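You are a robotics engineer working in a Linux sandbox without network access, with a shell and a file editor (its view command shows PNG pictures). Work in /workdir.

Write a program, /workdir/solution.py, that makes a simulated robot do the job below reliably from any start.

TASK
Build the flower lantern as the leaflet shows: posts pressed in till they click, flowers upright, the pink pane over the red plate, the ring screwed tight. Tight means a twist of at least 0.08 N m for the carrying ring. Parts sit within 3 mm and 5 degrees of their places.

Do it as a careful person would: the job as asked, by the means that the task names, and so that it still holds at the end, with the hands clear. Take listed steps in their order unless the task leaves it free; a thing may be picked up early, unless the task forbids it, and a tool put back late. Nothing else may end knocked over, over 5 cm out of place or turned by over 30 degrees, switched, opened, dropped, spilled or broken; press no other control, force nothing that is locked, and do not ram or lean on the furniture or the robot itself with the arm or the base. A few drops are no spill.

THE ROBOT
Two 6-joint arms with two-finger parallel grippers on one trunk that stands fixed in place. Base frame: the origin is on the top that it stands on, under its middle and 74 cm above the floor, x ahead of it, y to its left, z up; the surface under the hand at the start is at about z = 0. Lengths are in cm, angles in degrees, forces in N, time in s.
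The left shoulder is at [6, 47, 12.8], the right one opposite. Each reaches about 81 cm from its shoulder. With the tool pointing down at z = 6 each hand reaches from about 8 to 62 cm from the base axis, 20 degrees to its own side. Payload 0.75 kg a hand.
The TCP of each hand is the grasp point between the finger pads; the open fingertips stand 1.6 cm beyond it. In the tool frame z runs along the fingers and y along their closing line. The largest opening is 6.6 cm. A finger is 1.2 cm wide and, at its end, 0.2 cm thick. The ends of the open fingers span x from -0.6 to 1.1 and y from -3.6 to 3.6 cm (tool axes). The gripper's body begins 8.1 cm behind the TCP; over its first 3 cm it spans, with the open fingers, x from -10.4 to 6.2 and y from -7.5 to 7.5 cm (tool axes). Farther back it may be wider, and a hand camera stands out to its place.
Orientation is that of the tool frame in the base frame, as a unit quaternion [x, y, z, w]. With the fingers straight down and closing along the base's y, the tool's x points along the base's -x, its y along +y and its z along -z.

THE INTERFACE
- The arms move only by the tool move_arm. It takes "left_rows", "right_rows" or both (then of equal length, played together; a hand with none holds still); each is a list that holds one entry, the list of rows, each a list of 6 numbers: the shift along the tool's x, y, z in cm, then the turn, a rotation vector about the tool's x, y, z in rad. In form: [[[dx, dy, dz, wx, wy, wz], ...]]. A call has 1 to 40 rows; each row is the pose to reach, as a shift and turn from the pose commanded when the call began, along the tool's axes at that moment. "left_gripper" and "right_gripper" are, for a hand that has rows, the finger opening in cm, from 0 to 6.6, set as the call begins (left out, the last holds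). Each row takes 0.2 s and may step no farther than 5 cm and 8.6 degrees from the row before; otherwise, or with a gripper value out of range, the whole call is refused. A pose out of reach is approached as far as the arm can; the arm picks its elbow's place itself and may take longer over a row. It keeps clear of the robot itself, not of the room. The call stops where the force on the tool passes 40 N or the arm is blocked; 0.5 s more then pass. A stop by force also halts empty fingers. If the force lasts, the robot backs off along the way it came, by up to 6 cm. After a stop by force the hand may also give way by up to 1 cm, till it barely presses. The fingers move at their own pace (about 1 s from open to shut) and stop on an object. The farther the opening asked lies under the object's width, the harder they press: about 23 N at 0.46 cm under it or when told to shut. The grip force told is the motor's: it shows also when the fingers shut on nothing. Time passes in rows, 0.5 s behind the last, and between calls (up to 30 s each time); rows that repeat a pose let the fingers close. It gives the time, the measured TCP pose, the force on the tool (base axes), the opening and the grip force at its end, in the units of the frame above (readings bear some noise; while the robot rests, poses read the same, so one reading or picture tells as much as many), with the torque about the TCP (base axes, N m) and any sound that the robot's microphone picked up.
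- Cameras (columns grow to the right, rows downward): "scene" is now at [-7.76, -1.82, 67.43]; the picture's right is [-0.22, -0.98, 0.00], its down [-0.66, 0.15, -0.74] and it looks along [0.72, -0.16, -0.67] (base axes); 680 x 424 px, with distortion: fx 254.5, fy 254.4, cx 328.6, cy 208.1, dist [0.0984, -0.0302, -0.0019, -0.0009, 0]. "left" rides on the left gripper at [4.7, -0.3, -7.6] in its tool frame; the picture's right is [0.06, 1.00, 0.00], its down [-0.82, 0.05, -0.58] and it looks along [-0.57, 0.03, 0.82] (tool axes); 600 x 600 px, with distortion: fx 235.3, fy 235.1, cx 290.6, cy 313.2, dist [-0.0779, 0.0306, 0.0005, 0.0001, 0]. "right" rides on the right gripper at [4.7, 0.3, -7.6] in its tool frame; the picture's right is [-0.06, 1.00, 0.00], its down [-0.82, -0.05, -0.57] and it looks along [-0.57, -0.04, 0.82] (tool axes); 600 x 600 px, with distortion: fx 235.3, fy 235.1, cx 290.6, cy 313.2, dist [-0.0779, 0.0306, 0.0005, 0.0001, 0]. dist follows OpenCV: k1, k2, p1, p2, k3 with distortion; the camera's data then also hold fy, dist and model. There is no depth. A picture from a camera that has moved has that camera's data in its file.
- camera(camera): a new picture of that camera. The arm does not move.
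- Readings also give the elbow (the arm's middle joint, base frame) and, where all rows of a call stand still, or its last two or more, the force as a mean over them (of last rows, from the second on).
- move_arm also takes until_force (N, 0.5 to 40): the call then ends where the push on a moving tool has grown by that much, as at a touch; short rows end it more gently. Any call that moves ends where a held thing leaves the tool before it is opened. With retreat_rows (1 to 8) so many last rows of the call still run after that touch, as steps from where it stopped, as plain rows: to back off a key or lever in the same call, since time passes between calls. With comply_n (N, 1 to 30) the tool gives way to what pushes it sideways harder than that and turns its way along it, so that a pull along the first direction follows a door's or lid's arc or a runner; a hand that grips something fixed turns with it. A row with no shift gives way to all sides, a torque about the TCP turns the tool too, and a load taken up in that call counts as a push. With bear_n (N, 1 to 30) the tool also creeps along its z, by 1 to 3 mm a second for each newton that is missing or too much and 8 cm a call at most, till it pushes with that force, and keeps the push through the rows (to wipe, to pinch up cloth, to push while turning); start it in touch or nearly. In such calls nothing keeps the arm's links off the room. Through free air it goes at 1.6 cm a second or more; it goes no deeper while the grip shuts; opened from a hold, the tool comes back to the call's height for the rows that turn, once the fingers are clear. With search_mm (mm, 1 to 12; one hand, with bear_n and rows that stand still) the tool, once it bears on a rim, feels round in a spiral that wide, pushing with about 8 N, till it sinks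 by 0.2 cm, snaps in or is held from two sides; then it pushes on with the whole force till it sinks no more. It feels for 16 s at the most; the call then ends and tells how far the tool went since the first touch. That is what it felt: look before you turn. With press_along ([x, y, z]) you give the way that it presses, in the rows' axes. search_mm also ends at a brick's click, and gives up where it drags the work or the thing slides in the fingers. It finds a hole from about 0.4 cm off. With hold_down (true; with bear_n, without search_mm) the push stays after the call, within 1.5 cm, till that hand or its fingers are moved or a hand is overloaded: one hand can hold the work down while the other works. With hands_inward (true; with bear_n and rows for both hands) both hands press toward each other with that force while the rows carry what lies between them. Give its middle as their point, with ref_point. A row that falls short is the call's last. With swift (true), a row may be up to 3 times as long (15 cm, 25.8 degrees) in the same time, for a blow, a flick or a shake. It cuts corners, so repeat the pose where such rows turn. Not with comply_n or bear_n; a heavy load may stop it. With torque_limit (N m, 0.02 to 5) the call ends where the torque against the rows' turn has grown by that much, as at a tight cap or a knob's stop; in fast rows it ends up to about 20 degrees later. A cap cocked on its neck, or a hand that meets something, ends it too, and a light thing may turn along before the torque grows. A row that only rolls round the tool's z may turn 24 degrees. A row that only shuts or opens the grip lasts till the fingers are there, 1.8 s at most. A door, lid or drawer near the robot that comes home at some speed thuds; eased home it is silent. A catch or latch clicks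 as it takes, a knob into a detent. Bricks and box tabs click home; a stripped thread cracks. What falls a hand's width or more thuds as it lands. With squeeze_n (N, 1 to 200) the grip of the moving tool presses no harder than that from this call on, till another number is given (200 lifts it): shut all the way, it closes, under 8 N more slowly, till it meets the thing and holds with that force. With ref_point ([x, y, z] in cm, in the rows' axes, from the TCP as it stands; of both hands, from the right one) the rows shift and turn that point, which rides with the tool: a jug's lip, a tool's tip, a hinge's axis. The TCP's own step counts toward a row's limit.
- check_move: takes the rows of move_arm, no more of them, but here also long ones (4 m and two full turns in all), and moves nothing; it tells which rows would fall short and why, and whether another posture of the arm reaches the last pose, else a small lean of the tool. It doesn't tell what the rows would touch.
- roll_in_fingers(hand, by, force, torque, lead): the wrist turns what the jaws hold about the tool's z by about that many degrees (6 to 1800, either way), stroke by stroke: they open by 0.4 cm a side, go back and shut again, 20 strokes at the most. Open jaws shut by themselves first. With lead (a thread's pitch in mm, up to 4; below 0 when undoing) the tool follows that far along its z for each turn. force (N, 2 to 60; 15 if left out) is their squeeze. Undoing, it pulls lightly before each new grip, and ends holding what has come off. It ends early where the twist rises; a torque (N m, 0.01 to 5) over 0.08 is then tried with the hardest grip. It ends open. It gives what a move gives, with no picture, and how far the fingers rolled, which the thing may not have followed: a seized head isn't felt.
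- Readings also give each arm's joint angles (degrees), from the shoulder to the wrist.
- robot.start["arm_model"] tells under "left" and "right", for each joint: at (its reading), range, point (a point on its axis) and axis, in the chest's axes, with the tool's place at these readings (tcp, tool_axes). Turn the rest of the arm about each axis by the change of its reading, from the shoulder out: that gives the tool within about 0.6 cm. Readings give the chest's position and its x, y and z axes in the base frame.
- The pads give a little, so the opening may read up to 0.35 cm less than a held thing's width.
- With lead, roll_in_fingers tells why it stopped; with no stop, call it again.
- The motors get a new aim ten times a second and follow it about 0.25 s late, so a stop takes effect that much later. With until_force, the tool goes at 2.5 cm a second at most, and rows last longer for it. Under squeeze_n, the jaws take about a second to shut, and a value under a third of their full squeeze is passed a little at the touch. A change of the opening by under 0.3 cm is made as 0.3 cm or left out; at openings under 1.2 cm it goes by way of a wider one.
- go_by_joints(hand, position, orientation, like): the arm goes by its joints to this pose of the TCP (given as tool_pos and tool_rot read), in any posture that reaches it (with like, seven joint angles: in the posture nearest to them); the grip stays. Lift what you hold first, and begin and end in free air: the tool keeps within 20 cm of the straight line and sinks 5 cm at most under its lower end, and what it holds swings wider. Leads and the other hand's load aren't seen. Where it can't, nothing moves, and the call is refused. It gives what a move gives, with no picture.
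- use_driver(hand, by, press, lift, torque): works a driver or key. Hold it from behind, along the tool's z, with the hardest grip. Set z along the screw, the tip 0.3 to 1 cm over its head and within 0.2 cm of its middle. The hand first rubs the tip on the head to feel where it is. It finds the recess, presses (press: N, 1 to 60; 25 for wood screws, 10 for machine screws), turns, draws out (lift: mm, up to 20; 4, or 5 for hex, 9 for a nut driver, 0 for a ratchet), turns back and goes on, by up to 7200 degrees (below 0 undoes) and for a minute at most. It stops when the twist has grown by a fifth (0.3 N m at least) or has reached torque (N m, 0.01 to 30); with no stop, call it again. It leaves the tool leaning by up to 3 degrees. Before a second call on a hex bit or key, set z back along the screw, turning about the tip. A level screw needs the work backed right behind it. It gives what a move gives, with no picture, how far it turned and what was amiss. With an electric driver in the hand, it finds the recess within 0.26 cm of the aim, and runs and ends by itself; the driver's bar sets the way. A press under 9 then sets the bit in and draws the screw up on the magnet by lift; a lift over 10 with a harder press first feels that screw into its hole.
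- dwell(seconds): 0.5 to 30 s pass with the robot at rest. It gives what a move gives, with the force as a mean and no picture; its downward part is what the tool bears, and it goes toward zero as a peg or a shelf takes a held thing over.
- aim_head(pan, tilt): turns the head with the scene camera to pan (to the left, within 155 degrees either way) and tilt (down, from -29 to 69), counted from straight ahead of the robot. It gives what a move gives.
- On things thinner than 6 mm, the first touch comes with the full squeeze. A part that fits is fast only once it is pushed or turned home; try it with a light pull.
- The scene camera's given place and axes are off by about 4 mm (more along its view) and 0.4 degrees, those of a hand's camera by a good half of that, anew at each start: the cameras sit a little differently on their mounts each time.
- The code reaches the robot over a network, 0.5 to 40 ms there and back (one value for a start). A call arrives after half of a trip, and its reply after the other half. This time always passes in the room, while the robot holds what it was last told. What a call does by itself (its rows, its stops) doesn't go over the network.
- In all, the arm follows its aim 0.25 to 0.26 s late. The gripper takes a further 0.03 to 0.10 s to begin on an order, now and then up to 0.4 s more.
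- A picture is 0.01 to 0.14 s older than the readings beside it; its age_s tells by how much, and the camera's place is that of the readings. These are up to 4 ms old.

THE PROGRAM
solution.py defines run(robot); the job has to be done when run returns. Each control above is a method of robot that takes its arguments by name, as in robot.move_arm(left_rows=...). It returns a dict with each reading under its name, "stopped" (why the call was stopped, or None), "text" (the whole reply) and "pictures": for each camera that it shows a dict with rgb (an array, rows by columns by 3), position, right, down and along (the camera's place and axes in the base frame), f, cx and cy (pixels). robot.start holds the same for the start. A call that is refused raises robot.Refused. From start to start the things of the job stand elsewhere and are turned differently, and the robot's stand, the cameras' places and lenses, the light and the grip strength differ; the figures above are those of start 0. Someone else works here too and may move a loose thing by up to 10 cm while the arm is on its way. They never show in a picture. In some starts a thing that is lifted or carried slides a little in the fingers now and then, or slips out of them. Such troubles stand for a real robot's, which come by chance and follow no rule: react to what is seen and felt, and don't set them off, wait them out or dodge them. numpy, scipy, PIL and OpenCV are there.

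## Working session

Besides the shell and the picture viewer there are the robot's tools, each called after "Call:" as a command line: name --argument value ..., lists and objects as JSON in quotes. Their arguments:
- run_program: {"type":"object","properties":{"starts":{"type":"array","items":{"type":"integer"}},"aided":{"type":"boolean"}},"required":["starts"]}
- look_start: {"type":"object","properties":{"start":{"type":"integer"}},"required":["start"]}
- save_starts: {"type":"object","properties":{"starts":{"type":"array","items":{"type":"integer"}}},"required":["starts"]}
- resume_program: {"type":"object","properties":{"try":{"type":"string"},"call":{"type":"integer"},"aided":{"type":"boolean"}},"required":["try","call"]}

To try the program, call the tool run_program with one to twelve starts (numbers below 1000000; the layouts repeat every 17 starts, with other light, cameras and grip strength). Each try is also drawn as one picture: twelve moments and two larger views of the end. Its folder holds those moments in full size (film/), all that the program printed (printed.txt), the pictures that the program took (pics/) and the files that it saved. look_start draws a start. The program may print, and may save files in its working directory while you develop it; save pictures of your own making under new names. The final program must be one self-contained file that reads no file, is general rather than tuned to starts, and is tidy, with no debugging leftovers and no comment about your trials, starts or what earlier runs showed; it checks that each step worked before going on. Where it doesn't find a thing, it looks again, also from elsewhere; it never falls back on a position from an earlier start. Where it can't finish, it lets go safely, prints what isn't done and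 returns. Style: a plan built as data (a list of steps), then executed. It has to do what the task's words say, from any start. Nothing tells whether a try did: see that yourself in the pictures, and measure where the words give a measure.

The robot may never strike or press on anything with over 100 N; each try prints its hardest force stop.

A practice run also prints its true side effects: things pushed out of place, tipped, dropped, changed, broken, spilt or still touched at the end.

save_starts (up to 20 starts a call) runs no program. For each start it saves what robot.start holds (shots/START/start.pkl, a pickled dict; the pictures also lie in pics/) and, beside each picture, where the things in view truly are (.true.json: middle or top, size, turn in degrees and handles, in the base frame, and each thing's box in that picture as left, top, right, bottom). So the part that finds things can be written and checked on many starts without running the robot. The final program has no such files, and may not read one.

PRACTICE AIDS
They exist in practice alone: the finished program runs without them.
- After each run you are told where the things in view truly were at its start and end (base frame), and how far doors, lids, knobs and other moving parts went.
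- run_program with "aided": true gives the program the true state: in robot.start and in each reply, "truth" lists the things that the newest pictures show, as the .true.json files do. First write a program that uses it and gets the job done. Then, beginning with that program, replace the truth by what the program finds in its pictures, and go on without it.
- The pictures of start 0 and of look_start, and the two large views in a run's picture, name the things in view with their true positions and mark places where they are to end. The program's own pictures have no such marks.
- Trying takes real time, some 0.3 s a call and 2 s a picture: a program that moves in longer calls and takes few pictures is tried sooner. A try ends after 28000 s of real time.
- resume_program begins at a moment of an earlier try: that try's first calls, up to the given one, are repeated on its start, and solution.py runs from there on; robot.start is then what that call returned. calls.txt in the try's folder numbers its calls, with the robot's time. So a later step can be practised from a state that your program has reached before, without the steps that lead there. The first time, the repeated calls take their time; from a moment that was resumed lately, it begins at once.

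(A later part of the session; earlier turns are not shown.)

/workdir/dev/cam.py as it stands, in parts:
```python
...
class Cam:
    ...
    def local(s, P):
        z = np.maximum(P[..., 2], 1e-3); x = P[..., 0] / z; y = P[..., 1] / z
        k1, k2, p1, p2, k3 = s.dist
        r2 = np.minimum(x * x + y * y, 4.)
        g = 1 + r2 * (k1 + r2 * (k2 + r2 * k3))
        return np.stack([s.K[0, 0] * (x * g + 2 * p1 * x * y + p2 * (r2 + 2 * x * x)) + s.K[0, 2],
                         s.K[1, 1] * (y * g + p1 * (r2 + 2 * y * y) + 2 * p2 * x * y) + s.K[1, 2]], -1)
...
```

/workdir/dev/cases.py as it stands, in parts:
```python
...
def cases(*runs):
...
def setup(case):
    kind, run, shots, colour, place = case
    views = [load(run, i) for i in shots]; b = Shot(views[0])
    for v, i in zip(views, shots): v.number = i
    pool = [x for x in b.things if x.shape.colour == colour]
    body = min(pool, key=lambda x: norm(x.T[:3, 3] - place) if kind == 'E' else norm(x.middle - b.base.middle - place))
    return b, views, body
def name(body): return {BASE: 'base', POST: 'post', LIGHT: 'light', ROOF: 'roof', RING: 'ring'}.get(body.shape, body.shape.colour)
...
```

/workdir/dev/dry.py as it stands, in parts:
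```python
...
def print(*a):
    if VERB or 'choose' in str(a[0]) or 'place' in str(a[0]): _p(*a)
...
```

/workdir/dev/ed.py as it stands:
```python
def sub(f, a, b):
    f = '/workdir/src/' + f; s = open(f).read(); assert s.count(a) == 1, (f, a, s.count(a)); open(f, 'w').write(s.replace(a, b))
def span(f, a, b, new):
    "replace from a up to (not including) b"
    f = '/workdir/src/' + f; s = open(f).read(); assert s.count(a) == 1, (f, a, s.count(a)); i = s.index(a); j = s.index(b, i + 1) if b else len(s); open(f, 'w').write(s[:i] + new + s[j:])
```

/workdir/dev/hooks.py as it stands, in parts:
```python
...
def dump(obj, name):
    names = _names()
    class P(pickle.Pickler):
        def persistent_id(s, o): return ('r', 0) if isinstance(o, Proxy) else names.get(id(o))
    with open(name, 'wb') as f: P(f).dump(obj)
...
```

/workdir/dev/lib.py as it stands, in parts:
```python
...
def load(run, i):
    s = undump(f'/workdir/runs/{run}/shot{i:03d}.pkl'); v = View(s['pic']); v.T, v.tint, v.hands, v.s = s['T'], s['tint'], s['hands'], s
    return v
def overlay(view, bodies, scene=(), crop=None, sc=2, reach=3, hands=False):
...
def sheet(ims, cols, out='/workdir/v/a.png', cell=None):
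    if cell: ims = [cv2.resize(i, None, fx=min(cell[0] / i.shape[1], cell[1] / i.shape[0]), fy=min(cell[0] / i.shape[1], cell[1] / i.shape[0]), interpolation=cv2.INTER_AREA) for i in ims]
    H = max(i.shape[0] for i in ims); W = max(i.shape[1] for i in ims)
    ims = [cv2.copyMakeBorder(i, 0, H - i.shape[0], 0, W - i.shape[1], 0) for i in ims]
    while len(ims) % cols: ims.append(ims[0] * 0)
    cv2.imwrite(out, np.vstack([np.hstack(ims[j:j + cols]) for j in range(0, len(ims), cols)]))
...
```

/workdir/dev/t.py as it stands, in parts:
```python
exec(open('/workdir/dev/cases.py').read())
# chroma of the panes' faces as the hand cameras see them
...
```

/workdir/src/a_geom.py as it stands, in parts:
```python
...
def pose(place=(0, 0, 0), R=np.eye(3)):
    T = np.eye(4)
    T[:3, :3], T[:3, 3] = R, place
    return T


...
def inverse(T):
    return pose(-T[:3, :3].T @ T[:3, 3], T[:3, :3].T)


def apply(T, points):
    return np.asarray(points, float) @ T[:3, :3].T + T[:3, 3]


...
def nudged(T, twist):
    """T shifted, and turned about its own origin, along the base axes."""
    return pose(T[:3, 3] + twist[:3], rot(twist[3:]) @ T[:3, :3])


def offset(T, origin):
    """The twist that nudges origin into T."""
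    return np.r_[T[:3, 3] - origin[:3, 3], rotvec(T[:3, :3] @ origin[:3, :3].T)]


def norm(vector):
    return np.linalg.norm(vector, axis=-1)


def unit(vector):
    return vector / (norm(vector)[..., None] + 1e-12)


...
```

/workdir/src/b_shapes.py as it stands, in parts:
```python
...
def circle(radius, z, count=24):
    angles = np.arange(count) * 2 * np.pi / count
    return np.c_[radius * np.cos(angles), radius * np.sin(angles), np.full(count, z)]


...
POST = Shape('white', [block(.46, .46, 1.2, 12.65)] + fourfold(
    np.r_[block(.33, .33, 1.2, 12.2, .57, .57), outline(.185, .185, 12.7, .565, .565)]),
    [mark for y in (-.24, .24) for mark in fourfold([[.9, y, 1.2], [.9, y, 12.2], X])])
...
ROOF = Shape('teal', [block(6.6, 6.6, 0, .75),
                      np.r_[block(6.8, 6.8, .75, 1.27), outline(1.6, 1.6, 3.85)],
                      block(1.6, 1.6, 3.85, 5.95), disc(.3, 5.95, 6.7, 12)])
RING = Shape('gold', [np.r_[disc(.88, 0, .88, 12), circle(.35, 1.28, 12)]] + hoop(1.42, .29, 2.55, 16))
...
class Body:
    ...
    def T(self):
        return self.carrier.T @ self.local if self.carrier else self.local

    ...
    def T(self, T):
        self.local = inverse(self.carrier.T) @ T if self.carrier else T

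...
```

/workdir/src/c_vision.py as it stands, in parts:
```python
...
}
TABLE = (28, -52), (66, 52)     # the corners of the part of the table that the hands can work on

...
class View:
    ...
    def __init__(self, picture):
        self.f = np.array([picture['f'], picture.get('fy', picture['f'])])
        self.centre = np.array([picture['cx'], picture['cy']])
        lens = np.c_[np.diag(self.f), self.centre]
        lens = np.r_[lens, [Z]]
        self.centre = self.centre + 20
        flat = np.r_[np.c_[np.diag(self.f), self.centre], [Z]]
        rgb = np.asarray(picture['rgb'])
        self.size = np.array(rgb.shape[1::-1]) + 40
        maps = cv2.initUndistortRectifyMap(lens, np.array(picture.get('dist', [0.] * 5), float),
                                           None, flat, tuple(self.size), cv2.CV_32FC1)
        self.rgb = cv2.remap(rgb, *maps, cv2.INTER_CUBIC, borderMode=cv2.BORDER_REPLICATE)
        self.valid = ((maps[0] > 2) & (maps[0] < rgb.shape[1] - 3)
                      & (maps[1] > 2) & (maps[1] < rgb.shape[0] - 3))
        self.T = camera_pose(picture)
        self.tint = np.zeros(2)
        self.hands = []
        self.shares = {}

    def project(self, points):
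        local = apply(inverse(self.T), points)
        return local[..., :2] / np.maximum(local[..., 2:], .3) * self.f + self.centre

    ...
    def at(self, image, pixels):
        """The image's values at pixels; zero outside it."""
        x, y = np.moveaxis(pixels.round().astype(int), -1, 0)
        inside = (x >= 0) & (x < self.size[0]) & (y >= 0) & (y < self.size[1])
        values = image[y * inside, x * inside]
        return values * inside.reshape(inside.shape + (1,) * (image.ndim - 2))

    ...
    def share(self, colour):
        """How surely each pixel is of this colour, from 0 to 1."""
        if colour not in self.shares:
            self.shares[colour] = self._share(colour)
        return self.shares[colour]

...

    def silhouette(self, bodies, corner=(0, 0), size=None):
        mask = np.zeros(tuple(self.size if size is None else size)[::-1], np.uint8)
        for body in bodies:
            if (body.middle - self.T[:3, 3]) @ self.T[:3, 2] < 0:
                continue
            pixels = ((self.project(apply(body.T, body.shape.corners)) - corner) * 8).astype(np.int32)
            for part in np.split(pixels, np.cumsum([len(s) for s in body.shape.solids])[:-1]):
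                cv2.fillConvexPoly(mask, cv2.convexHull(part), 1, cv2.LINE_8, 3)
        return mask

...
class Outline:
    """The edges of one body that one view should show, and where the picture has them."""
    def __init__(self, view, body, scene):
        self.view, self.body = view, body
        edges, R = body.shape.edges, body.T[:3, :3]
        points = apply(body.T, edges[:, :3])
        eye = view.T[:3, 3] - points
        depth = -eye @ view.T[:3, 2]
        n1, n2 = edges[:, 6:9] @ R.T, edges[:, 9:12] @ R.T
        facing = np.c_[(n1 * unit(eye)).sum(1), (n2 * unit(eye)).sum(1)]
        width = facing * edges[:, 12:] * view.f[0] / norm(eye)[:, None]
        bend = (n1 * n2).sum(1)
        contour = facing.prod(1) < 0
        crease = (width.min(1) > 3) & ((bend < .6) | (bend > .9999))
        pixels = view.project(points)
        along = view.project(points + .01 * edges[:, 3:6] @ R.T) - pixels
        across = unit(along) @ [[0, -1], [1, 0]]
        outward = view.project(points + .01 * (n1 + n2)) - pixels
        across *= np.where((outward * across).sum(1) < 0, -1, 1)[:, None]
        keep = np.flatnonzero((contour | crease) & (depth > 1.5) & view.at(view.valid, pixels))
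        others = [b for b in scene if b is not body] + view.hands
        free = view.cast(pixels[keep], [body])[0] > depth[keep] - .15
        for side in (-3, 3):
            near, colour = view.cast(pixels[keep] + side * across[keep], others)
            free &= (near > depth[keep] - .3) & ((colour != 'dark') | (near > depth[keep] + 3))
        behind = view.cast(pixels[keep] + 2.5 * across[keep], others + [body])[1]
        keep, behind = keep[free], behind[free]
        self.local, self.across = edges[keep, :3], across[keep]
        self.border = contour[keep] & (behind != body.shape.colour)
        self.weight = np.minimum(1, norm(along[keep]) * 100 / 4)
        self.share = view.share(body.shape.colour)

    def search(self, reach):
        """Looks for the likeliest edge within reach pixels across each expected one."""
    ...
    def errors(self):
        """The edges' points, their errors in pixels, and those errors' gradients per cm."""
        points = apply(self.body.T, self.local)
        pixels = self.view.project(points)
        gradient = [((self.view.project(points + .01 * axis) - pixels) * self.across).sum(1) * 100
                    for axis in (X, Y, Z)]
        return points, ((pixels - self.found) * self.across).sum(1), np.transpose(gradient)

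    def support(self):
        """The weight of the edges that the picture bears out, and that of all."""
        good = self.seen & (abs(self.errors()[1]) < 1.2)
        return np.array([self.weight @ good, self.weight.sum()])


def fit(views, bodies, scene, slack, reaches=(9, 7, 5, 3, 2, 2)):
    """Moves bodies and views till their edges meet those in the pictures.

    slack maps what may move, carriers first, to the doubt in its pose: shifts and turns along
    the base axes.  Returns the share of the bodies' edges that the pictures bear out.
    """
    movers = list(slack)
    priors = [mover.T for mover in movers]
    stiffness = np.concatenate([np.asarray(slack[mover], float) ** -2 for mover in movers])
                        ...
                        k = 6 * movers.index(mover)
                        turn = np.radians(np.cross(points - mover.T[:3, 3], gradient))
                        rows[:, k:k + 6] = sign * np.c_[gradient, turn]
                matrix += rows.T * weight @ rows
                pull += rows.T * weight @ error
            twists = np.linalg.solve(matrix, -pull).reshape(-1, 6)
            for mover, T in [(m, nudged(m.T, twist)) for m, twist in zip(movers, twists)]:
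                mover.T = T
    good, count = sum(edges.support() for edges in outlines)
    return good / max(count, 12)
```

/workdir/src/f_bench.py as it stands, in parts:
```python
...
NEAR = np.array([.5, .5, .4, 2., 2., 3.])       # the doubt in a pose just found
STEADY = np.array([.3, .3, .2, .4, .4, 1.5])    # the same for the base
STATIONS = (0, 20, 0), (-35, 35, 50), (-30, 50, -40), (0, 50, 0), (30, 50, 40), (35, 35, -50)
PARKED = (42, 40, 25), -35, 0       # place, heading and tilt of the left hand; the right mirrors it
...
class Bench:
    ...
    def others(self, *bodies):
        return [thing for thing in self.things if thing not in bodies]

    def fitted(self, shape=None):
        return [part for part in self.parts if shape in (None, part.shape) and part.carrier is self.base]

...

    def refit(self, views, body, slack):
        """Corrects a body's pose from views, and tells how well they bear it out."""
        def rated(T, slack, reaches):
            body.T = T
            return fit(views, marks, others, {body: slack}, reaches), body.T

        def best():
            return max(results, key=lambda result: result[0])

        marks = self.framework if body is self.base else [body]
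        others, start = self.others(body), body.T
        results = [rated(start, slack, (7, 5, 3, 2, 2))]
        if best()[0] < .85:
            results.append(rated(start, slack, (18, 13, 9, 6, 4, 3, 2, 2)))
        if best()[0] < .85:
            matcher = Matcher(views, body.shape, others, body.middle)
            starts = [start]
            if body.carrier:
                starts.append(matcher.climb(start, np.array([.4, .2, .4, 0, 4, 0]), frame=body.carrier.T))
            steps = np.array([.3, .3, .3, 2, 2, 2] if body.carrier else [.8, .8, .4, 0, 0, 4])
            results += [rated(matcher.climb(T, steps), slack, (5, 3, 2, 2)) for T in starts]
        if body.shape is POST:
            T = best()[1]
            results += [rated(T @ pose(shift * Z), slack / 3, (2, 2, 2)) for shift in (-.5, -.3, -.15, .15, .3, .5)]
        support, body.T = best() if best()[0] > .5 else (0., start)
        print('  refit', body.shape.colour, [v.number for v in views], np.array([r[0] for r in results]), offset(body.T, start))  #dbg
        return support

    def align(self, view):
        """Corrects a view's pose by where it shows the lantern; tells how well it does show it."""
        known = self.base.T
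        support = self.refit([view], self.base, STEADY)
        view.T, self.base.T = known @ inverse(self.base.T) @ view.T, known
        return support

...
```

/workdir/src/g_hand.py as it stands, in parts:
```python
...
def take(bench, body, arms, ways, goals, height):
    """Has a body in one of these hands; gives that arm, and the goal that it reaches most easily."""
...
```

```bash
cd /workdir; cat > /tmp/a3.py <<'E'
exec(open('/workdir/dev/cases.py').read())
R = sum((pickle.load(open('/tmp/b1_%d.pkl' % i, 'rb')) for i in (0, 1)), [])
def rating(f): return (f[7] + f[6]) / max(f[0] + f[2], 18)
for r in R: r['best'] = max(r['res'], key=lambda x: rating(x[1])); r['r'] = rating(r['best'][1])
by = collections.defaultdict(list)
for r in R:
    if r['r'] > .55: by[re.sub('blue|green|pink|yellow', 'pane', r['what'])].append(offset(r['best'][0], r['start']))
for w, o in sorted(by.items()):
    o = np.array(o); print('%-13s n %3d' % (w, len(o)), 'mean', o.mean(0).round(1), 'sd', o.std(0).round(1), 'max', abs(o).max(0).round(1))
for r in sorted(R, key=lambda r: r['case'][1:3]):
    if r['what'] in ('Eblue', 'Ering', 'Egreen'): print(r['what'], r['case'][1][4:], r['case'][2], '%.2f' % r['r'], offset(r['best'][0], r['start']).round(1), 'logged', (r['case'][4] - r['start'][:3, 3]).round(1))
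E
python /tmp/a3.py
```

```text
Clight        n  30 mean [ 0.   0.   0.  -0.4 -0.1  0.2] sd [0.1 0.1 0.1 1.3 0.8 1.3] max [0.2 0.4 0.4 2.3 2.3 3.3]
Clight_loose  n  12 mean [ 0.   0.   0.  -0.5  0.2  0.1] sd [0.1 0.1 0.1 0.8 0.4 1.8] max [0.2 0.4 0.1 1.3 0.8 3.4]
Cpane         n 129 mean [-0.  -0.   0.  -0.1  0.  -0.1] sd [0.1 0.1 0.1 0.5 0.5 0.4] max [0.6 0.7 0.4 2.8 4.  2. ]
Cpane_loose   n  39 mean [ 0.1  0.  -0.1 -0.3 -0.2  0.1] sd [0.1 0.2 0.1 0.7 0.5 0.3] max [0.4 0.5 0.4 2.6 2.  0.8]
Cpost         n 162 mean [ 0.  -0.   0.  -0.   0.  -0.1] sd [0.1 0.1 0.1 0.5 0.4 0.4] max [0.3 0.4 0.2 2.4 1.5 1.9]
Cpost_loose   n  48 mean [ 0.   0.   0.1  0.2 -0.2  0. ] sd [0.  0.  0.  0.3 0.3 0.4] max [0.1 0.1 0.2 1.3 1.  1. ]
Cring         n  59 mean [-0.1  0.1  0.  -0.1 -0.3  0.6] sd [0.2 0.2 0.2 1.8 1.8 2. ] max [0.7 0.8 1.  6.3 4.1 5.7]
Croof         n  28 mean [ 0.  -0.   0.   0.5  0.1  0.1] sd [0.1 0.1 0.1 1.  0.3 0.2] max [0.2 0.2 0.2 4.6 1.  0.4]
Croof_loose   n   9 mean [-0.  -0.   0.1  0.2  0.2 -0. ] sd [0.1 0.2 0.1 0.4 0.2 0.4] max [0.1 0.4 0.2 0.8 0.6 0.6]
Ebase_loose   n  25 mean [ 0.  -0.   0.  -0.2  0.   0.1] sd [0.1 0.1 0.1 0.6 0.6 0.2] max [0.3 0.2 0.2 2.2 1.2 0.4]
Elight_loose  n  15 mean [ 0.  -0.   0.1 -0.5 -0.3  1.1] sd [0.2 0.3 0.3 1.2 0.8 2.2] max [0.5 0.5 0.8 2.4 1.8 5.6]
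Epane         n  40 mean [ 0.   0.9 -0.3  0.1  0.6  0.1] sd [0.2 0.3 0.2 1.3 0.9 0.4] max [0.4 1.5 0.8 4.2 2.4 1.1]
Epane_loose   n  45 mean [ 0.4 -0.9  0.3  0.8 -0.9 -1. ] sd [0.3 0.4 0.2 0.8 1.8 1.7] max [1.  1.7 0.9 2.  4.7 6.3]
Epost_loose   n  50 mean [-0.   0.1  0.1  0.5  0.1  0.5] sd [0.2 0.3 0.2 0.8 0.6 4.9] max [ 0.6  1.6  0.4  3.2  2.1 16.3]
Ering         n   9 mean [ 0.2  0.2 -0.2 -0.7 -0.5  1.3] sd [0.3 0.6 0.3 1.5 1.5 3.9] max [0.7 1.7 0.7 4.2 3.7 9.8]
Ering_loose   n  17 mean [-0.  -0.1  0.  -0.   1.4  0.1] sd [0.5 0.2 0.4 1.2 2.1 1.1] max [1.8 0.8 1.2 2.5 7.6 2.4]
Eroof_loose   n   9 mean [-0.1 -0.   0.1 -0.2  0.1 -0.1] sd [0.2 0.1 0.1 0.6 0.5 0.2] max [0.4 0.1 0.3 1.3 1.5 0.3]
frame1base    n 102 mean [ 0. -0. -0. -0.  0. -0.] sd [0.2 0.1 0.  0.3 0.3 0.3] max [0.9 0.3 0.2 1.1 0.9 2.9]
frame1posts   n 157 mean [ 0.  0.  0.  0. -0. -0.] sd [0.1 0.1 0.  0.3 0.3 0.1] max [0.3 0.3 0.2 1.1 1.1 0.6]
frame2posts   n 215 mean [ 0.1  0.2 -0.   0.1 -0.2 -0. ] sd [0.4 0.2 0.1 0.4 0.4 0.4] max [1.4 0.7 0.4 1.2 2.  1.6]
frame2roof    n  85 mean [ 0.2  0.2 -0.1  0.2 -0.2 -0.2] sd [0.5 0.4 0.1 0.6 0.9 1.2] max [1.1 2.4 0.5 2.2 1.8 5.7]
Eblue start17 [75] 0.94 [-0.2  1.5 -0.2  2.   2.  -0.7] logged [-0.2  1.5 -0.2]
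Egreen start17 [101] 0.93 [ 0.1  0.8 -0.2  1.8  1.1 -0.3] logged [ 0.1  0.8 -0.2]
Ering start17 [145] 0.60 [ 0.7  1.7 -0.7 -4.2 -1.8  9.8] logged [-0.6  0.6  0.6]
Eblue start18 [51] 0.94 [ 0.2  0.7 -0.2 -0.5 -0.1  0.3] logged [ 0.2  0.7 -0.2]
Egreen start18 [71] 0.89 [ 0.1  0.8 -0.3 -0.9  0.5  0.5] logged [ 0.1  0.8 -0.1]
Ering start18 [102] 0.76 [ 0.3 -0.  -0.1  0.3 -0.7  1.1] logged [ 0.2 -0.  -0. ]
Eblue start19 [52] 0.94 [ 0.2  0.7 -0.5 -0.   0.8  0.1] logged [ 0.1  0.6 -0.3]
Egreen start19 [72] 0.88 [ 0.   0.8 -0.3 -0.1  1.2  0.1] logged [ 0.   0.8 -0.3]
Ering start19 [111] 0.78 [-0.1  0.3 -0.1 -0.7 -0.4  3.2] logged [-0.1  0.3 -0.1]
Eblue start22 [64] 0.96 [ 0.1  1.1 -0.4  0.2  0.8 -0.2] logged [ 0.1  1.  -0.2]
Egreen start22 [84] 0.53 [ 0.   2.1 -1.   1.9  1.3 -2.3] logged [ 0.3  3.1 -2.2]
Egreen start22 [85] 0.93 [ 0.   0.1 -0.1 -0.   0.2  0.1] logged [ 0.   0.1 -0.1]
Ering start22 [114] 0.73 [ 0.4 -0.1  0.   0.2  0.2  0.9] logged [ 0.4 -0.1  0. ]
Eblue start23 [62] 0.93 [-0.3  1.  -0.7  3.1  0.1  0.5] logged [-0.3  1.  -0.5]
Egreen start23 [82] 0.90 [-0.2  0.9 -0.3 -1.5  0.   0.2] logged [-0.2  0.9 -0.3]
Ering start23 [111] 0.71 [ 0.1  0.  -0.2  1.  -1.5 -3.4] logged [-0.1 -0.1 -0. ]
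Eblue start25 [53] 0.96 [ 0.1  0.4 -0.2 -0.9 -0.1  0.7] logged [ 0.1  0.5 -0.3]
Eblue start27 [70] 0.93 [ 0.   1.  -0.1  1.6 -0.1  1.1] logged [ 0.  1. -0.]
Eblue start29 [54] 0.95 [-0.4  1.  -0.6 -0.3  2.  -0.6] logged [-0.4  0.9 -0.4]
Egreen start29 [74] 0.89 [-0.1  0.4 -0.5  0.   1.8 -0.8] logged [-0.1  0.4 -0.4]
Ering start29 [103] 0.80 [-0.   0.  -0.1  0.1  1.6  0.7] logged [-0.   0.  -0.1]
Eblue start30 [53] 0.94 [ 0.1  1.3 -0.4  2.3  0.5  0.4] logged [ 0.1  1.2 -0.2]
Egreen start30 [73] 0.93 [ 0.2  0.8 -0.1  0.1  0.3  0.3] logged [ 0.2  0.8 -0.1]
Ering start30 [102] 0.79 [ 0.4  0.3 -0.6 -1.7  0.9  0.1] logged [-0.  -0.1 -0.1]
Eblue start31 [53] 0.94 [-0.1  0.9 -0.5 -0.8 -0.4  0.1] logged [-0.1  0.8 -0.4]
Egreen start31 [79] 0.92 [-0.2  0.8 -0.5 -1.4 -0.1  0.3] logged [-0.2  0.7 -0.3]
Ering start31 [108] 0.78 [-0.1 -0.2  0.1  0.5  0.6 -4.2] logged [-0.1 -0.1  0. ]
Eblue start32 [52] 0.95 [-0.1  1.4 -0.3  0.8  1.5 -0.1] logged [-0.1  1.4 -0.3]
Eblue start33 [58] 0.96 [ 0.2  0.9 -0.2  0.6 -0.4 -0.1] logged [ 0.1  0.9 -0.2]
Egreen start33 [78] 0.91 [-0.   0.8 -0.4  0.7  0.  -0.3] logged [-0.1  0.   0.3]
Ering start33 [107] 0.76 [-0.1 -0.2 -0.  -1.9 -3.7  3.4] logged [ 0.  -0.  -0.2]
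```

```bash
cd /workdir; for r in 18 19 29 30; do grep -E "^(survey|again [0-9.]+|  examine [0-9]+ trust [0-9.]+) (blue|green)" runs/032_start$r/log.txt | cut -c1-200; done; cat > /tmp/t.py <<'E'
exec(open('/workdir/dev/cases.py').read())
R = sum((pickle.load(open('/tmp/b1_%d.pkl' % i, 'rb')) for i in (0, 1)), [])
def rating(f): return (f[7] + f[6]) / max(f[0] + f[2], 18)
ims=[]
for r in R:
    if r['what'] in('Eblue_loose','Egreen_loose') and r['case'][1][-2:] in ('18','29'):
        b,views,body=setup(r['case']); body.T=max(r['res'], key=lambda x: rating(x[1]))[0]
        ims.append(overlay(views[0],[body],b.others(body),crop='a',sc=3.5))
sheet(ims,4)
E
python /tmp/t.py
```

```text
survey blue [45.2  18.56  0.69] yaw 95.4 lean 0.6 | true c [44.8, 18.8, 6.5] yaw 95.0 tilt 2 foot [0.9, 12.1] dxy [ 0.39 -0.18]
survey green [38.67 17.68  0.88] yaw 95.7 lean 0.3 | true c [38.5, 18.2, 6.5] yaw 95.0 tilt 2 foot [0.9, 12.1] dxy [ 0.2  -0.51]
  examine 50 trust 1.00 blue [45.64 18.    1.12] yaw 94.8 lean 1.5 | true c [44.8, 18.8, 6.5] yaw 95.0 tilt 2 foot [0.9, 12.1] dxy [ 0.73 -0.9 ]
  examine 51 trust 0.99 blue [38.2   0.44 10.2 ] yaw 90.3 lean 1.1 | true c [37.7, 0.8, 15.8] yaw 90.0 tilt 1 foot [10.1, 21.5] dxy [ 0.49 -0.26]
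  examine 70 trust 0.94 green [39.33 17.32  1.1 ] yaw 94.6 lean 1.6 | true c [38.5, 18.2, 6.5] yaw 95.0 tilt 2 foot [0.9, 12.1] dxy [ 0.72 -0.98]
  examine 71 trust 0.95 green [38.36  0.61  9.55] yaw 90.5 lean 1.1 | true c [38.0, 0.8, 15.1] yaw 90.0 tilt 1 foot [9.4, 20.8] dxy [ 0.45 -0.13]
survey blue [43.51 19.77  1.02] yaw 87.8 lean 0.8 | true c [43.1, 19.8, 6.5] yaw 88.0 tilt 2 foot [0.9, 12.1] dxy [ 0.33 -0.03]
survey green [37.01 19.96  1.08] yaw -92.1 lean 0.5 | true c [36.7, 20.0, 6.5] yaw 88.0 tilt 2 foot [0.9, 12.1] dxy [ 0.26 -0.01]
  examine 51 trust 0.98 blue [43.77 19.27  1.32] yaw 87.6 lean 1.8 | true c [43.1, 19.8, 6.5] yaw 88.0 tilt 2 foot [0.9, 12.1] dxy [ 0.5  -0.58]
  examine 52 trust 0.99 blue [38.44  0.66  9.92] yaw 90.2 lean 0.4 | true c [38.0, 0.8, 15.5] yaw 90.0 tilt 1 foot [9.8, 21.2] dxy [ 0.48 -0.12]
  examine 71 trust 1.00 green [37.4  19.33  1.29] yaw -92.8 lean 1.8 | true c [36.7, 20.0, 6.5] yaw 88.0 tilt 2 foot [0.9, 12.1] dxy [ 0.54 -0.73]
  examine 72 trust 0.97 green [37.9   0.82  9.48] yaw -90.3 lean 1.8 | true c [37.6, 0.9, 15.1] yaw 90.0 tilt 2 foot [9.4, 20.7] dxy [ 0.48 -0.1 ]
survey blue [43.66 18.65  1.05] yaw 93.7 lean 0.8 | true c [43.8, 18.8, 6.5] yaw 94.0 tilt 2 foot [0.9, 12.1] dxy [-0.21 -0.12]
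survey green [36.91 18.8   1.16] yaw 93.3 lean 1.3 | true c [37.4, 18.3, 6.5] yaw 94.0 tilt 2 foot [0.9, 12.1] dxy [-0.38  0.56]
  examine 53 trust 1.00 blue [44.33 18.24  1.27] yaw 93.8 lean 2.9 | true c [43.8, 18.8, 6.5] yaw 94.0 tilt 2 foot [0.9, 12.1] dxy [ 0.26 -0.66]
  examine 54 trust 0.97 blue [37.71  0.84  9.6 ] yaw 89.2 lean 1.7 | true c [37.7, 0.6, 15.2] yaw 90.0 tilt 2 foot [9.5, 20.9] dxy [0.17 0.28]
  examine 73 trust 0.99 green [37.81 18.19  1.25] yaw 94.3 lean 2.9 | true c [37.4, 18.3, 6.5] yaw 94.0 tilt 2 foot [0.9, 12.1] dxy [ 0.13 -0.18]
  examine 74 trust 0.93 green [38.1   0.25  9.42] yaw 89.4 lean 2.2 | true c [38.2, 0.0, 15.0] yaw 90.0 tilt 2 foot [9.4, 20.6] dxy [0.11 0.22]
survey blue [41.96 19.73  1.06] yaw -92.2 lean 0.5 | true c [42.0, 20.2, 6.5] yaw 88.0 tilt 2 foot [0.9, 12.1] dxy [-0.09 -0.45]
survey green [35.6  19.93  1.08] yaw -92.5 lean 1.0 | true c [35.6, 20.4, 6.5] yaw 88.0 tilt 2 foot [0.9, 12.1] dxy [-0.09 -0.47]
  examine 52 trust 0.95 blue [42.36 19.09  1.14] yaw -92.4 lean 1.7 | true c [42.0, 20.2, 6.5] yaw 88.0 tilt 2 foot [0.9, 12.1] dxy [ 0.19 -1.12]
  examine 53 trust 0.97 blue [37.85  0.87  9.8 ] yaw -89.9 lean 2.4 | true c [37.8, 0.9, 15.1] yaw 90.0 tilt 2 foot [9.4, 20.9] dxy [ 0.14 -0.24]
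  examine 72 trust 1.00 green [35.92 19.42  1.08] yaw -92.4 lean 1.6 | true c [35.6, 20.4, 6.5] yaw 88.0 tilt 2 foot [0.9, 12.1] dxy [ 0.16 -1.  ]
  examine 73 trust 0.99 green [37.86  0.62  9.82] yaw -90.4 lean 0.9 | true c [37.7, 0.8, 15.3] yaw 90.0 tilt 1 foot [9.6, 20.9] dxy [ 0.25 -0.19]
```

View /workdir/v/a.png

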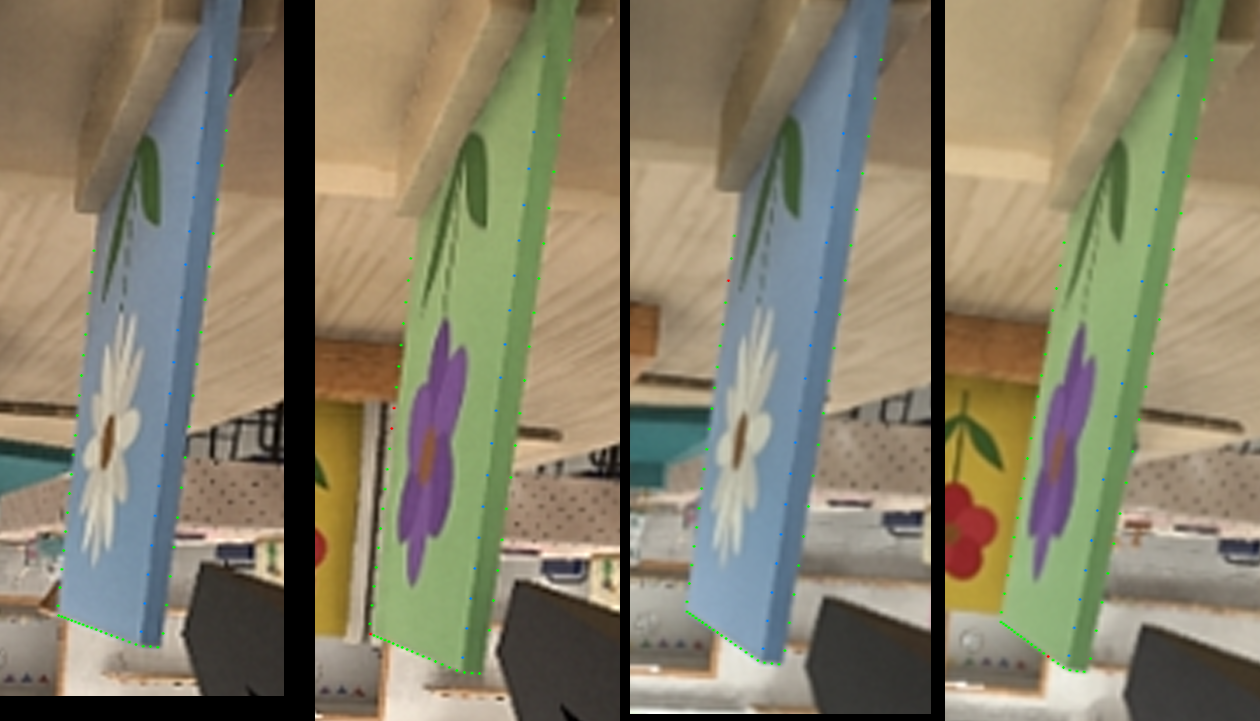

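```bash
cd /workdir; cat > /tmp/t.py <<'E'
exec(open('/workdir/dev/cases.py').read())
R = sum((pickle.load(open('/tmp/b1_%d.pkl' % i, 'rb')) for i in (0, 1)), [])
def rating(f): return (f[7] + f[6]) / max(f[0] + f[2], 18)
for r in R: r['best']=max(r['res'], key=lambda x: rating(x[1]))
ims=[]
for run in ('18','29','31'):
    rs=sorted([r for r in R if r['case'][1][-2:]==run], key=lambda r:r['case'][2])
    for what,k in (('Ering_loose',-1),('Ering',0),('Cring',1)):
        r=[r for r in rs if r['what']==what][k]
        b,views,body=setup(r['case']); body.T=r['best'][0]
        if len(views)==2:
            f=[x for x in rs if x['case']is r['case'] or x['case'][2]==r['case'][2] and x['what'].startswith('frame')]
            f=[x for x in f if x['what'].startswith('frame')][0]; views[1].T=b.base.T@inverse(f['best'][0])@views[1].T
        for v in views:
            p=v.project(apply(body.T,RING.corners)); c=(p.min(0)+p.max(0))/2; h=(p.max(0)-p.min(0)).max()/2+10
            ims.append(overlay(v,[body],b.others(body),crop=np.r_[c-h,c+h].clip(0),sc=240/h))
sheet(ims,4)
E
python /tmp/t.py
```

```text
(no output)
```

View /workdir/v/a.png

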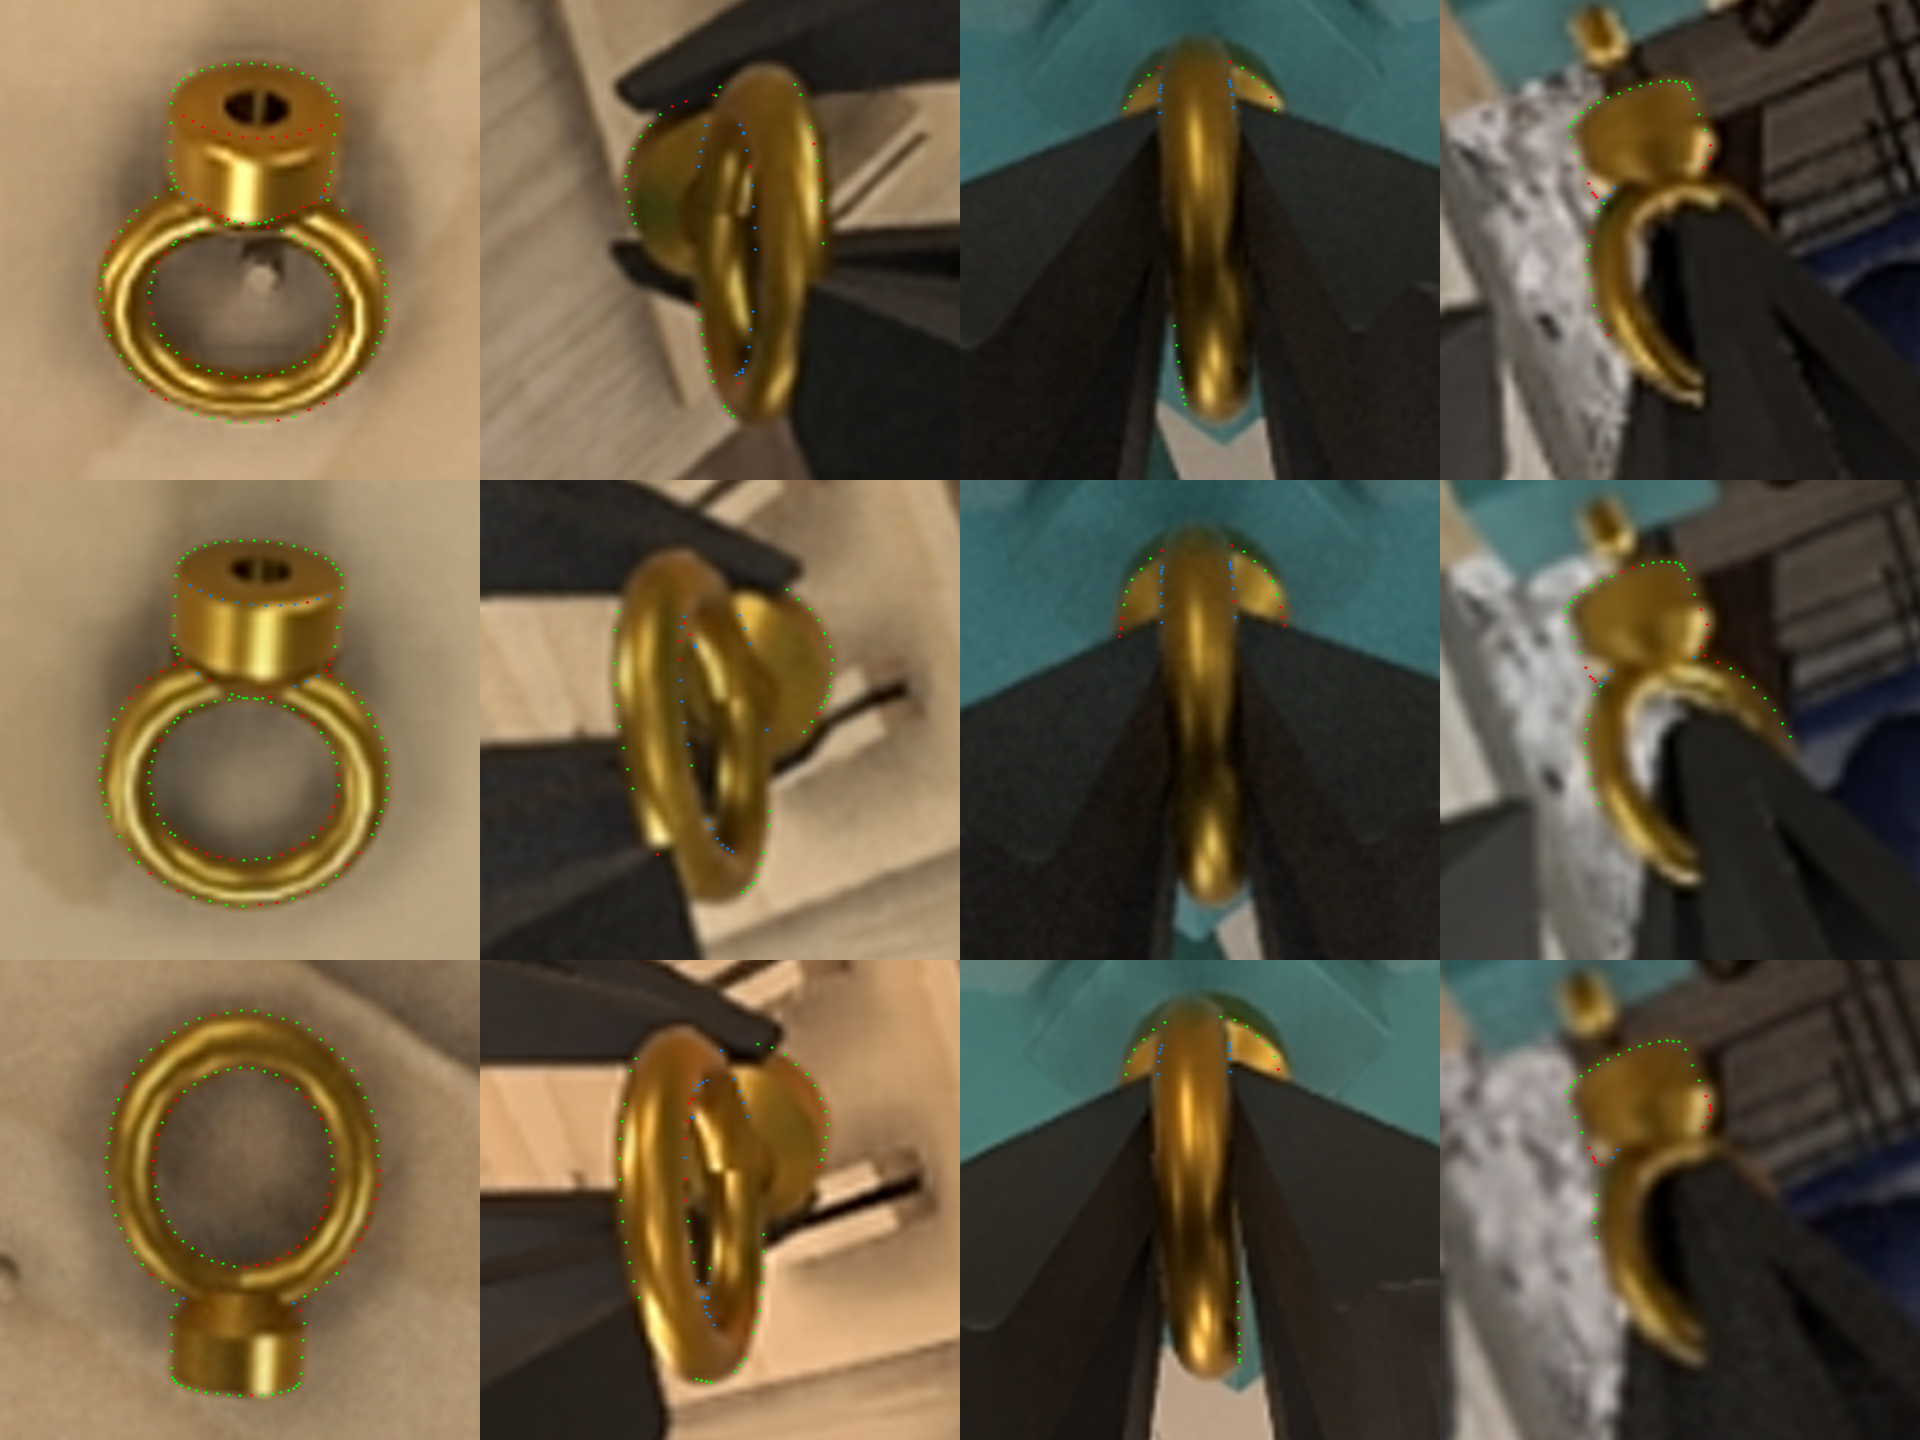

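```bash
cd /workdir; cat > /tmp/e.py <<'E'
exec(open('/workdir/dev/ed.py').read())
sub('c_vision.py', "TABLE = (28", "VIVID = 'blue', 'green', 'teal', 'pink', 'yellow'   # colours that no light or mirroring hides\nTABLE = (28")
sub('c_vision.py', "        self.shares = {}\n", "        self.shares, self.chamfers = {}, {}\n")
sub('c_vision.py', "    def silhouette(self", '''    def chamfer(self, colour=None):
        """For 16 directions, how far each pixel is from an edge across it: any, or one at which a colour ends."""
        if colour not in self.chamfers:
            rgb = cv2.GaussianBlur(self.rgb, (0, 0), .8)
            y, x = np.nonzero(cv2.Canny(rgb, 16, 32, L2gradient=True) * self.valid)

            def gradient(image):
                return np.stack([cv2.Sobel(image, cv2.CV_32F, k, 1 - k)[y, x] for k in (1, 0)], -1)

            slopes, ways = gradient(rgb), circle(1, 0, 16)[:, :2]
            chosen = abs(ways @ unit(slopes[np.arange(len(x)), norm(slopes).argmax(1)]).T) > .94
            if colour:
                chosen &= ways @ gradient(cv2.GaussianBlur(self.share(colour), (0, 0), 1.5)).T < -.4
            blank = np.ones((16, *self.valid.shape), np.uint8)
            blank[:, y, x] = ~chosen
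            self.chamfers[colour] = np.array([cv2.distanceTransform(b, cv2.DIST_L2, 3) for b in blank])
        return self.chamfers[colour]

    def silhouette(self''')
sub('c_vision.py', "((bend < .6) | (bend > .9999))", "((bend < .68) | (bend > .9999))")
span('c_vision.py', "    def support(self):", "def fit(", '''    def support(self):
        """The weight of the edges that the picture bears out by their place and colour, and that of all."""
        points, error, _ = self.errors()
        inside, outside = (self.view.at(self.share, self.view.project(points) + side * self.across)
                           for side in (-2, 2.5))
        lacking = 1 - (inside - self.border * outside).clip(0)
        credit = np.exp(-error ** 2) * (1 - (.85 if self.body.shape.colour in VIVID else .4) * lacking)
        return np.array([self.weight @ (self.seen * credit), self.weight.sum()])


''')
sub('c_vision.py', """    good, count = sum(edges.support() for edges in outlines)
    return good / max(count, 12)
""", '''    good, count = sum(edges.support() for edges in outlines)
    return good / max(count, 12)


class Hunt:
    """Searches far and wide for the twists of a body that lay its marks' edges onto those in some views."""

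    def __init__(self, views, marks, scene, body):
        self.random = np.random.default_rng(0)
        outlines = [Outline(view, mark, scene + marks) for view in views for mark in marks]
        total = sum(edges.weight.sum() for edges in outlines)
        self.samples, slopes = [], []
        for edges in outlines:
            keep = self.random.random(len(edges.weight)) * total < 200 * edges.weight
            points, across = apply(edges.body.T, edges.local[keep]), edges.across[keep]
            pixels = edges.view.project(points)
            motion = np.array([edges.view.project(apply(nudged(body.T, twist) @ inverse(body.T), points)) - pixels
                               for twist in np.eye(6) / 100]) * 100
            way = np.round(np.arctan2(across[:, 1], across[:, 0]) * 8 / np.pi).astype(int) % 16
            self.samples.append((edges, pixels, motion, way, edges.border[keep]))
            slopes.append((motion * across).sum(-1))
        slopes = np.hstack(slopes)
        self.count = max(1, slopes.shape[1])
        self.metric = slopes @ slopes.T / self.count    # the mean square of the pixels that a twist moves edges by

    def rate(self, twists, blur, doubt):
        score = -.002 * norm(twists / doubt) ** 2
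        for edges, pixels, motion, way, border in self.samples:
            view = edges.view
            x, y = ((pixels[:, k] + .5 + twists @ motion[..., k]).astype(int).clip(0, view.size[k] - 1)
                    for k in (0, 1))
            index = (way * view.size[1] + y) * view.size[0] + x
            plain = view.chamfer().take(index)
            for distance in plain, np.where(border, view.chamfer(edges.body.shape.colour).take(index), plain):
                score += (.5 / (1 + (distance / blur) ** 2)).sum(-1) / self.count
        return score

    def leaders(self, twists, scores, count, apart):
        """The best twists that differ by so many pixels."""
        best, twists = [], twists[np.argsort(-scores)]
        while len(twists) and len(best) < count:
            best.append(twists[0])
            twists = twists[((twists - best[-1]) @ self.metric * (twists - best[-1])).sum(1) > apart ** 2]
        return np.array(best)

    def twists(self, doubt, count):
        twists = self.random.normal(size=(3000, 6)) * doubt * self.random.uniform(.3, 1.7, (3000, 1))
        twists = self.leaders(twists, self.rate(twists, 4, doubt), 16, 3)
        for blur in (4, 3, 3, 2, 2, 1.5, 1.5, 1):
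            spread = np.linalg.inv(self.metric / (.4 * blur) ** 2 + np.diag((doubt / 2) ** -2))
            steps = self.random.multivariate_normal(np.zeros(6), spread, 50) * np.linspace(0, 1, 50)[:, None] ** .5
            scores = self.rate(twists[:, None] + steps, blur, doubt)
            twists = twists + steps[scores.argmax(1)]
        return self.leaders(twists, scores.max(1), count, 1.5)
''')
span('f_bench.py', "    def refit(self", "    def align(", '''    def refit(self, views, body, doubt):
        """Corrects a body's pose from views, and tells how well they bear it out; zero if they don't."""
        def rated(T, doubt, reaches):
            body.T = T
            return fit(views, marks, others, {body: doubt}, reaches), body.T

        def best():
            return max(results, key=lambda result: result[0])

        marks = self.framework if body is self.base else [body]
        others, start = self.others(*marks), body.T
        results = [rated(start, doubt, (7, 5, 3, 2, 2))]
        if best()[0] < .8:
            body.T = start
            results += [rated(nudged(start, twist), doubt, (3, 2, 2))
                        for twist in Hunt(views, marks, others, body).twists(doubt, 3)]
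        if body.shape is POST:
            T = best()[1]
            results += [rated(T @ pose(shift * Z), doubt / 3, (2, 2, 2)) for shift in (-.5, -.3, -.15, .15, .3, .5)]
        support, body.T = best() if best()[0] > FAIR else (0., start)
        print('  refit', body.shape.colour, [v.number for v in views], np.array([r[0] for r in results]), offset(body.T, start))  #dbg
        return support

''')
sub('f_bench.py', "STATIONS = ", "FAIR = .38      # the least support that counts as having found a thing\nSTATIONS = ")
sub('f_bench.py', "FAIR = .38", "ASKEW = np.array([.7, .7, .4, .8, .8, 2.])      # the same for a view by the hand that is not at work on it\nFAIR = .38")
sub('f_bench.py', "support = self.refit([view], self.base, STEADY)", "support = self.refit([view], self.base, ASKEW)")
E
python /tmp/e.py; cat > /tmp/b2.py <<'E'
exec(open('/workdir/dev/cases.py').read())
cv2.setNumThreads(1)
import builtins
part = int(sys.argv[1]); cs = cases('032'); out = []; FAIR = 0.; rng = np.random.default_rng(part)
if len(sys.argv) > 2: cs = [c for c in cs if re.search(sys.argv[2], c[0] + c[3])]
def print(*a, **k): pass
for k, c in enumerate(cs):
    if k % 2 != part or (k % 6 > 1 and c[3] == 'white' and c[0] == 'C'): continue
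    b, views, body = setup(c); t0 = time.time(); r = dict(case=c, what=c[0] + name(body) + ('' if body.carrier else '_loose'))
    if c[0] == 'C':
        r['frame'] = b.align(views[1]) if len(views) == 2 else b.refit(views, b.base, STEADY); r['fwhat'] = 'frame%d' % len(views) + ('roof' if b.fitted(ROOF) else 'posts' if b.fitted(POST) else 'base')
    start = body.T; r['r'] = b.refit(views, body, NEAR); r['off'] = offset(body.T, start); r['t'] = time.time() - t0; T = body.T
    if k % 4 < 2:
        # the part is not where it is believed to be
        body.T = pose(unit(rng.normal(size=3) * [1, 1, .3]) * rng.uniform(3.5, 6)) @ T; r['false'] = b.refit(views, body, NEAR); r['foff'] = offset(body.T, T)
    out.append(r)
pickle.dump(out, open('/tmp/b2_%d.pkl' % part, 'wb'))
E
cat > /tmp/a4.py <<'E'
exec(open('/workdir/dev/cases.py').read())
R = sum((pickle.load(open('/tmp/b2_%d.pkl' % i, 'rb')) for i in (0, 1)), [])
print('time', np.mean([r['t'] for r in R])); by = collections.defaultdict(list); fa = collections.defaultdict(list)
for r in R:
    w = re.sub('blue|green|pink|yellow', 'pane', r['what']); by[w].append((r['r'], r['case'][1][-2:], r['case'][2][0]))
    if 'frame' in r: by[r['fwhat']].append((r['frame'], r['case'][1][-2:], r['case'][2][0]))
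    if 'false' in r and norm(r['foff'][:3]) > .7: fa[w].append(r['false'])
for w, x in sorted(by.items()):
    print('%-13s n %3d' % (w, len(x)), np.percentile([a[0] for a in x], [10, 50, 90]), 'false', np.sort(fa[w])[::-1][:4], len(fa[w]), '| low', ' '.join('%.2f:%s/%d' % a for a in sorted(x)[:14] if a[0] < .47))
E
export OMP_NUM_THREADS=1 OPENBLAS_NUM_THREADS=1; time (timeout 3000 python /tmp/b2.py 0 & timeout 3000 python /tmp/b2.py 1; wait); python /tmp/a4.py
```

```text
Still running in the background as job /tmp/bash_jobs.1000/ece32eea030c (pid 8095)./workdir/src/c_vision.py:277: RuntimeWarning: overflow encountered in square
  score += (.5 / (1 + (distance / blur) ** 2)).sum(-1) / self.count
```

```bash
cat /tmp/bash_jobs.1000/ece32eea030c/stdout; tail -4 /tmp/bash_jobs.1000/ece32eea030c/stderr
```

```text
time 1.9228570449643019
Clight        n  16 [0.57 0.66 0.71] false [0.45 0.41 0.4  0.35] 11 | low 
Clight_loose  n   4 [0.71 0.72 0.74] false [] 0 | low 
Cpane         n 140 [0.6 0.7 0.8] false [0.33 0.33 0.32 0.32] 68 | low 0.06:25/88 0.08:25/84 0.09:25/82 0.09:25/80 0.10:25/76 0.11:25/74 0.11:25/78 0.12:25/86 0.12:25/72 0.26:25/58 0.28:17/116
Cpane_loose   n  39 [0.74 0.84 0.9 ] false [0.66 0.41 0.38 0.33] 21 | low 
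Cpost         n  50 [0.78 0.82 0.85] false [0.6  0.57 0.5  0.5 ] 23 | low 
Cpost_loose   n  21 [0.83 0.87 0.91] false [0.52 0.49 0.43 0.36] 12 | low 
Cring         n  90 [0.43 0.55 0.64] false [0.58 0.51 0.5  0.44] 43 | low 0.37:17/184 0.39:17/204 0.40:17/188 0.41:17/146 0.41:17/190 0.41:17/200 0.42:17/176 0.43:17/194 0.43:17/186 0.44:17/218 0.44:17/178 0.46:33/108 0.46:30/122 0.47:17/172
Croof         n  30 [0.5  0.63 0.74] false [0.45 0.33 0.31 0.29] 16 | low 0.46:31/101
Croof_loose   n   9 [0.63 0.7  0.8 ] false [0.22 0.21 0.15 0.11] 4 | low 
Ebase_loose   n  25 [0.71 0.75 0.8 ] false [0.41 0.37 0.36 0.35] 15 | low 
Elight_loose  n  16 [0.65 0.68 0.71] false [0.46 0.36 0.23 0.22] 6 | low 0.18:22/23
Epane         n  44 [0.82 0.87 0.92] false [0.48 0.4  0.34 0.32] 23 | low 0.12:32/63 0.13:25/70 0.13:25/71 0.41:22/84
Epane_loose   n  46 [0.69 0.87 0.91] false [0.89 0.74 0.69 0.63] 24 | low 0.08:27/53
Epost_loose   n  50 [0.81 0.86 0.9 ] false [0.73 0.56 0.53 0.53] 21 | low 
Ering         n   9 [0.63 0.71 0.73] false [0.52 0.51 0.39 0.32] 7 | low 
Ering_loose   n  17 [0.61 0.66 0.84] false [0.29 0.28 0.27 0.23] 8 | low 
Eroof_loose   n   9 [0.74 0.79 0.81] false [0.38 0.3  0.21] 3 | low 
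frame1base    n  38 [0.62 0.76 0.86] false [] 0 | low 
frame1posts   n  53 [0.75 0.77 0.83] false [] 0 | low 
frame2posts   n 218 [0.68 0.74 0.8 ] false [] 0 | low 
frame2roof    n  90 [0.72 0.82 0.86] false [] 0 | low 0.46:17/208

real	12m31.813s
user	22m52.889s
sys	0m17.557s
```

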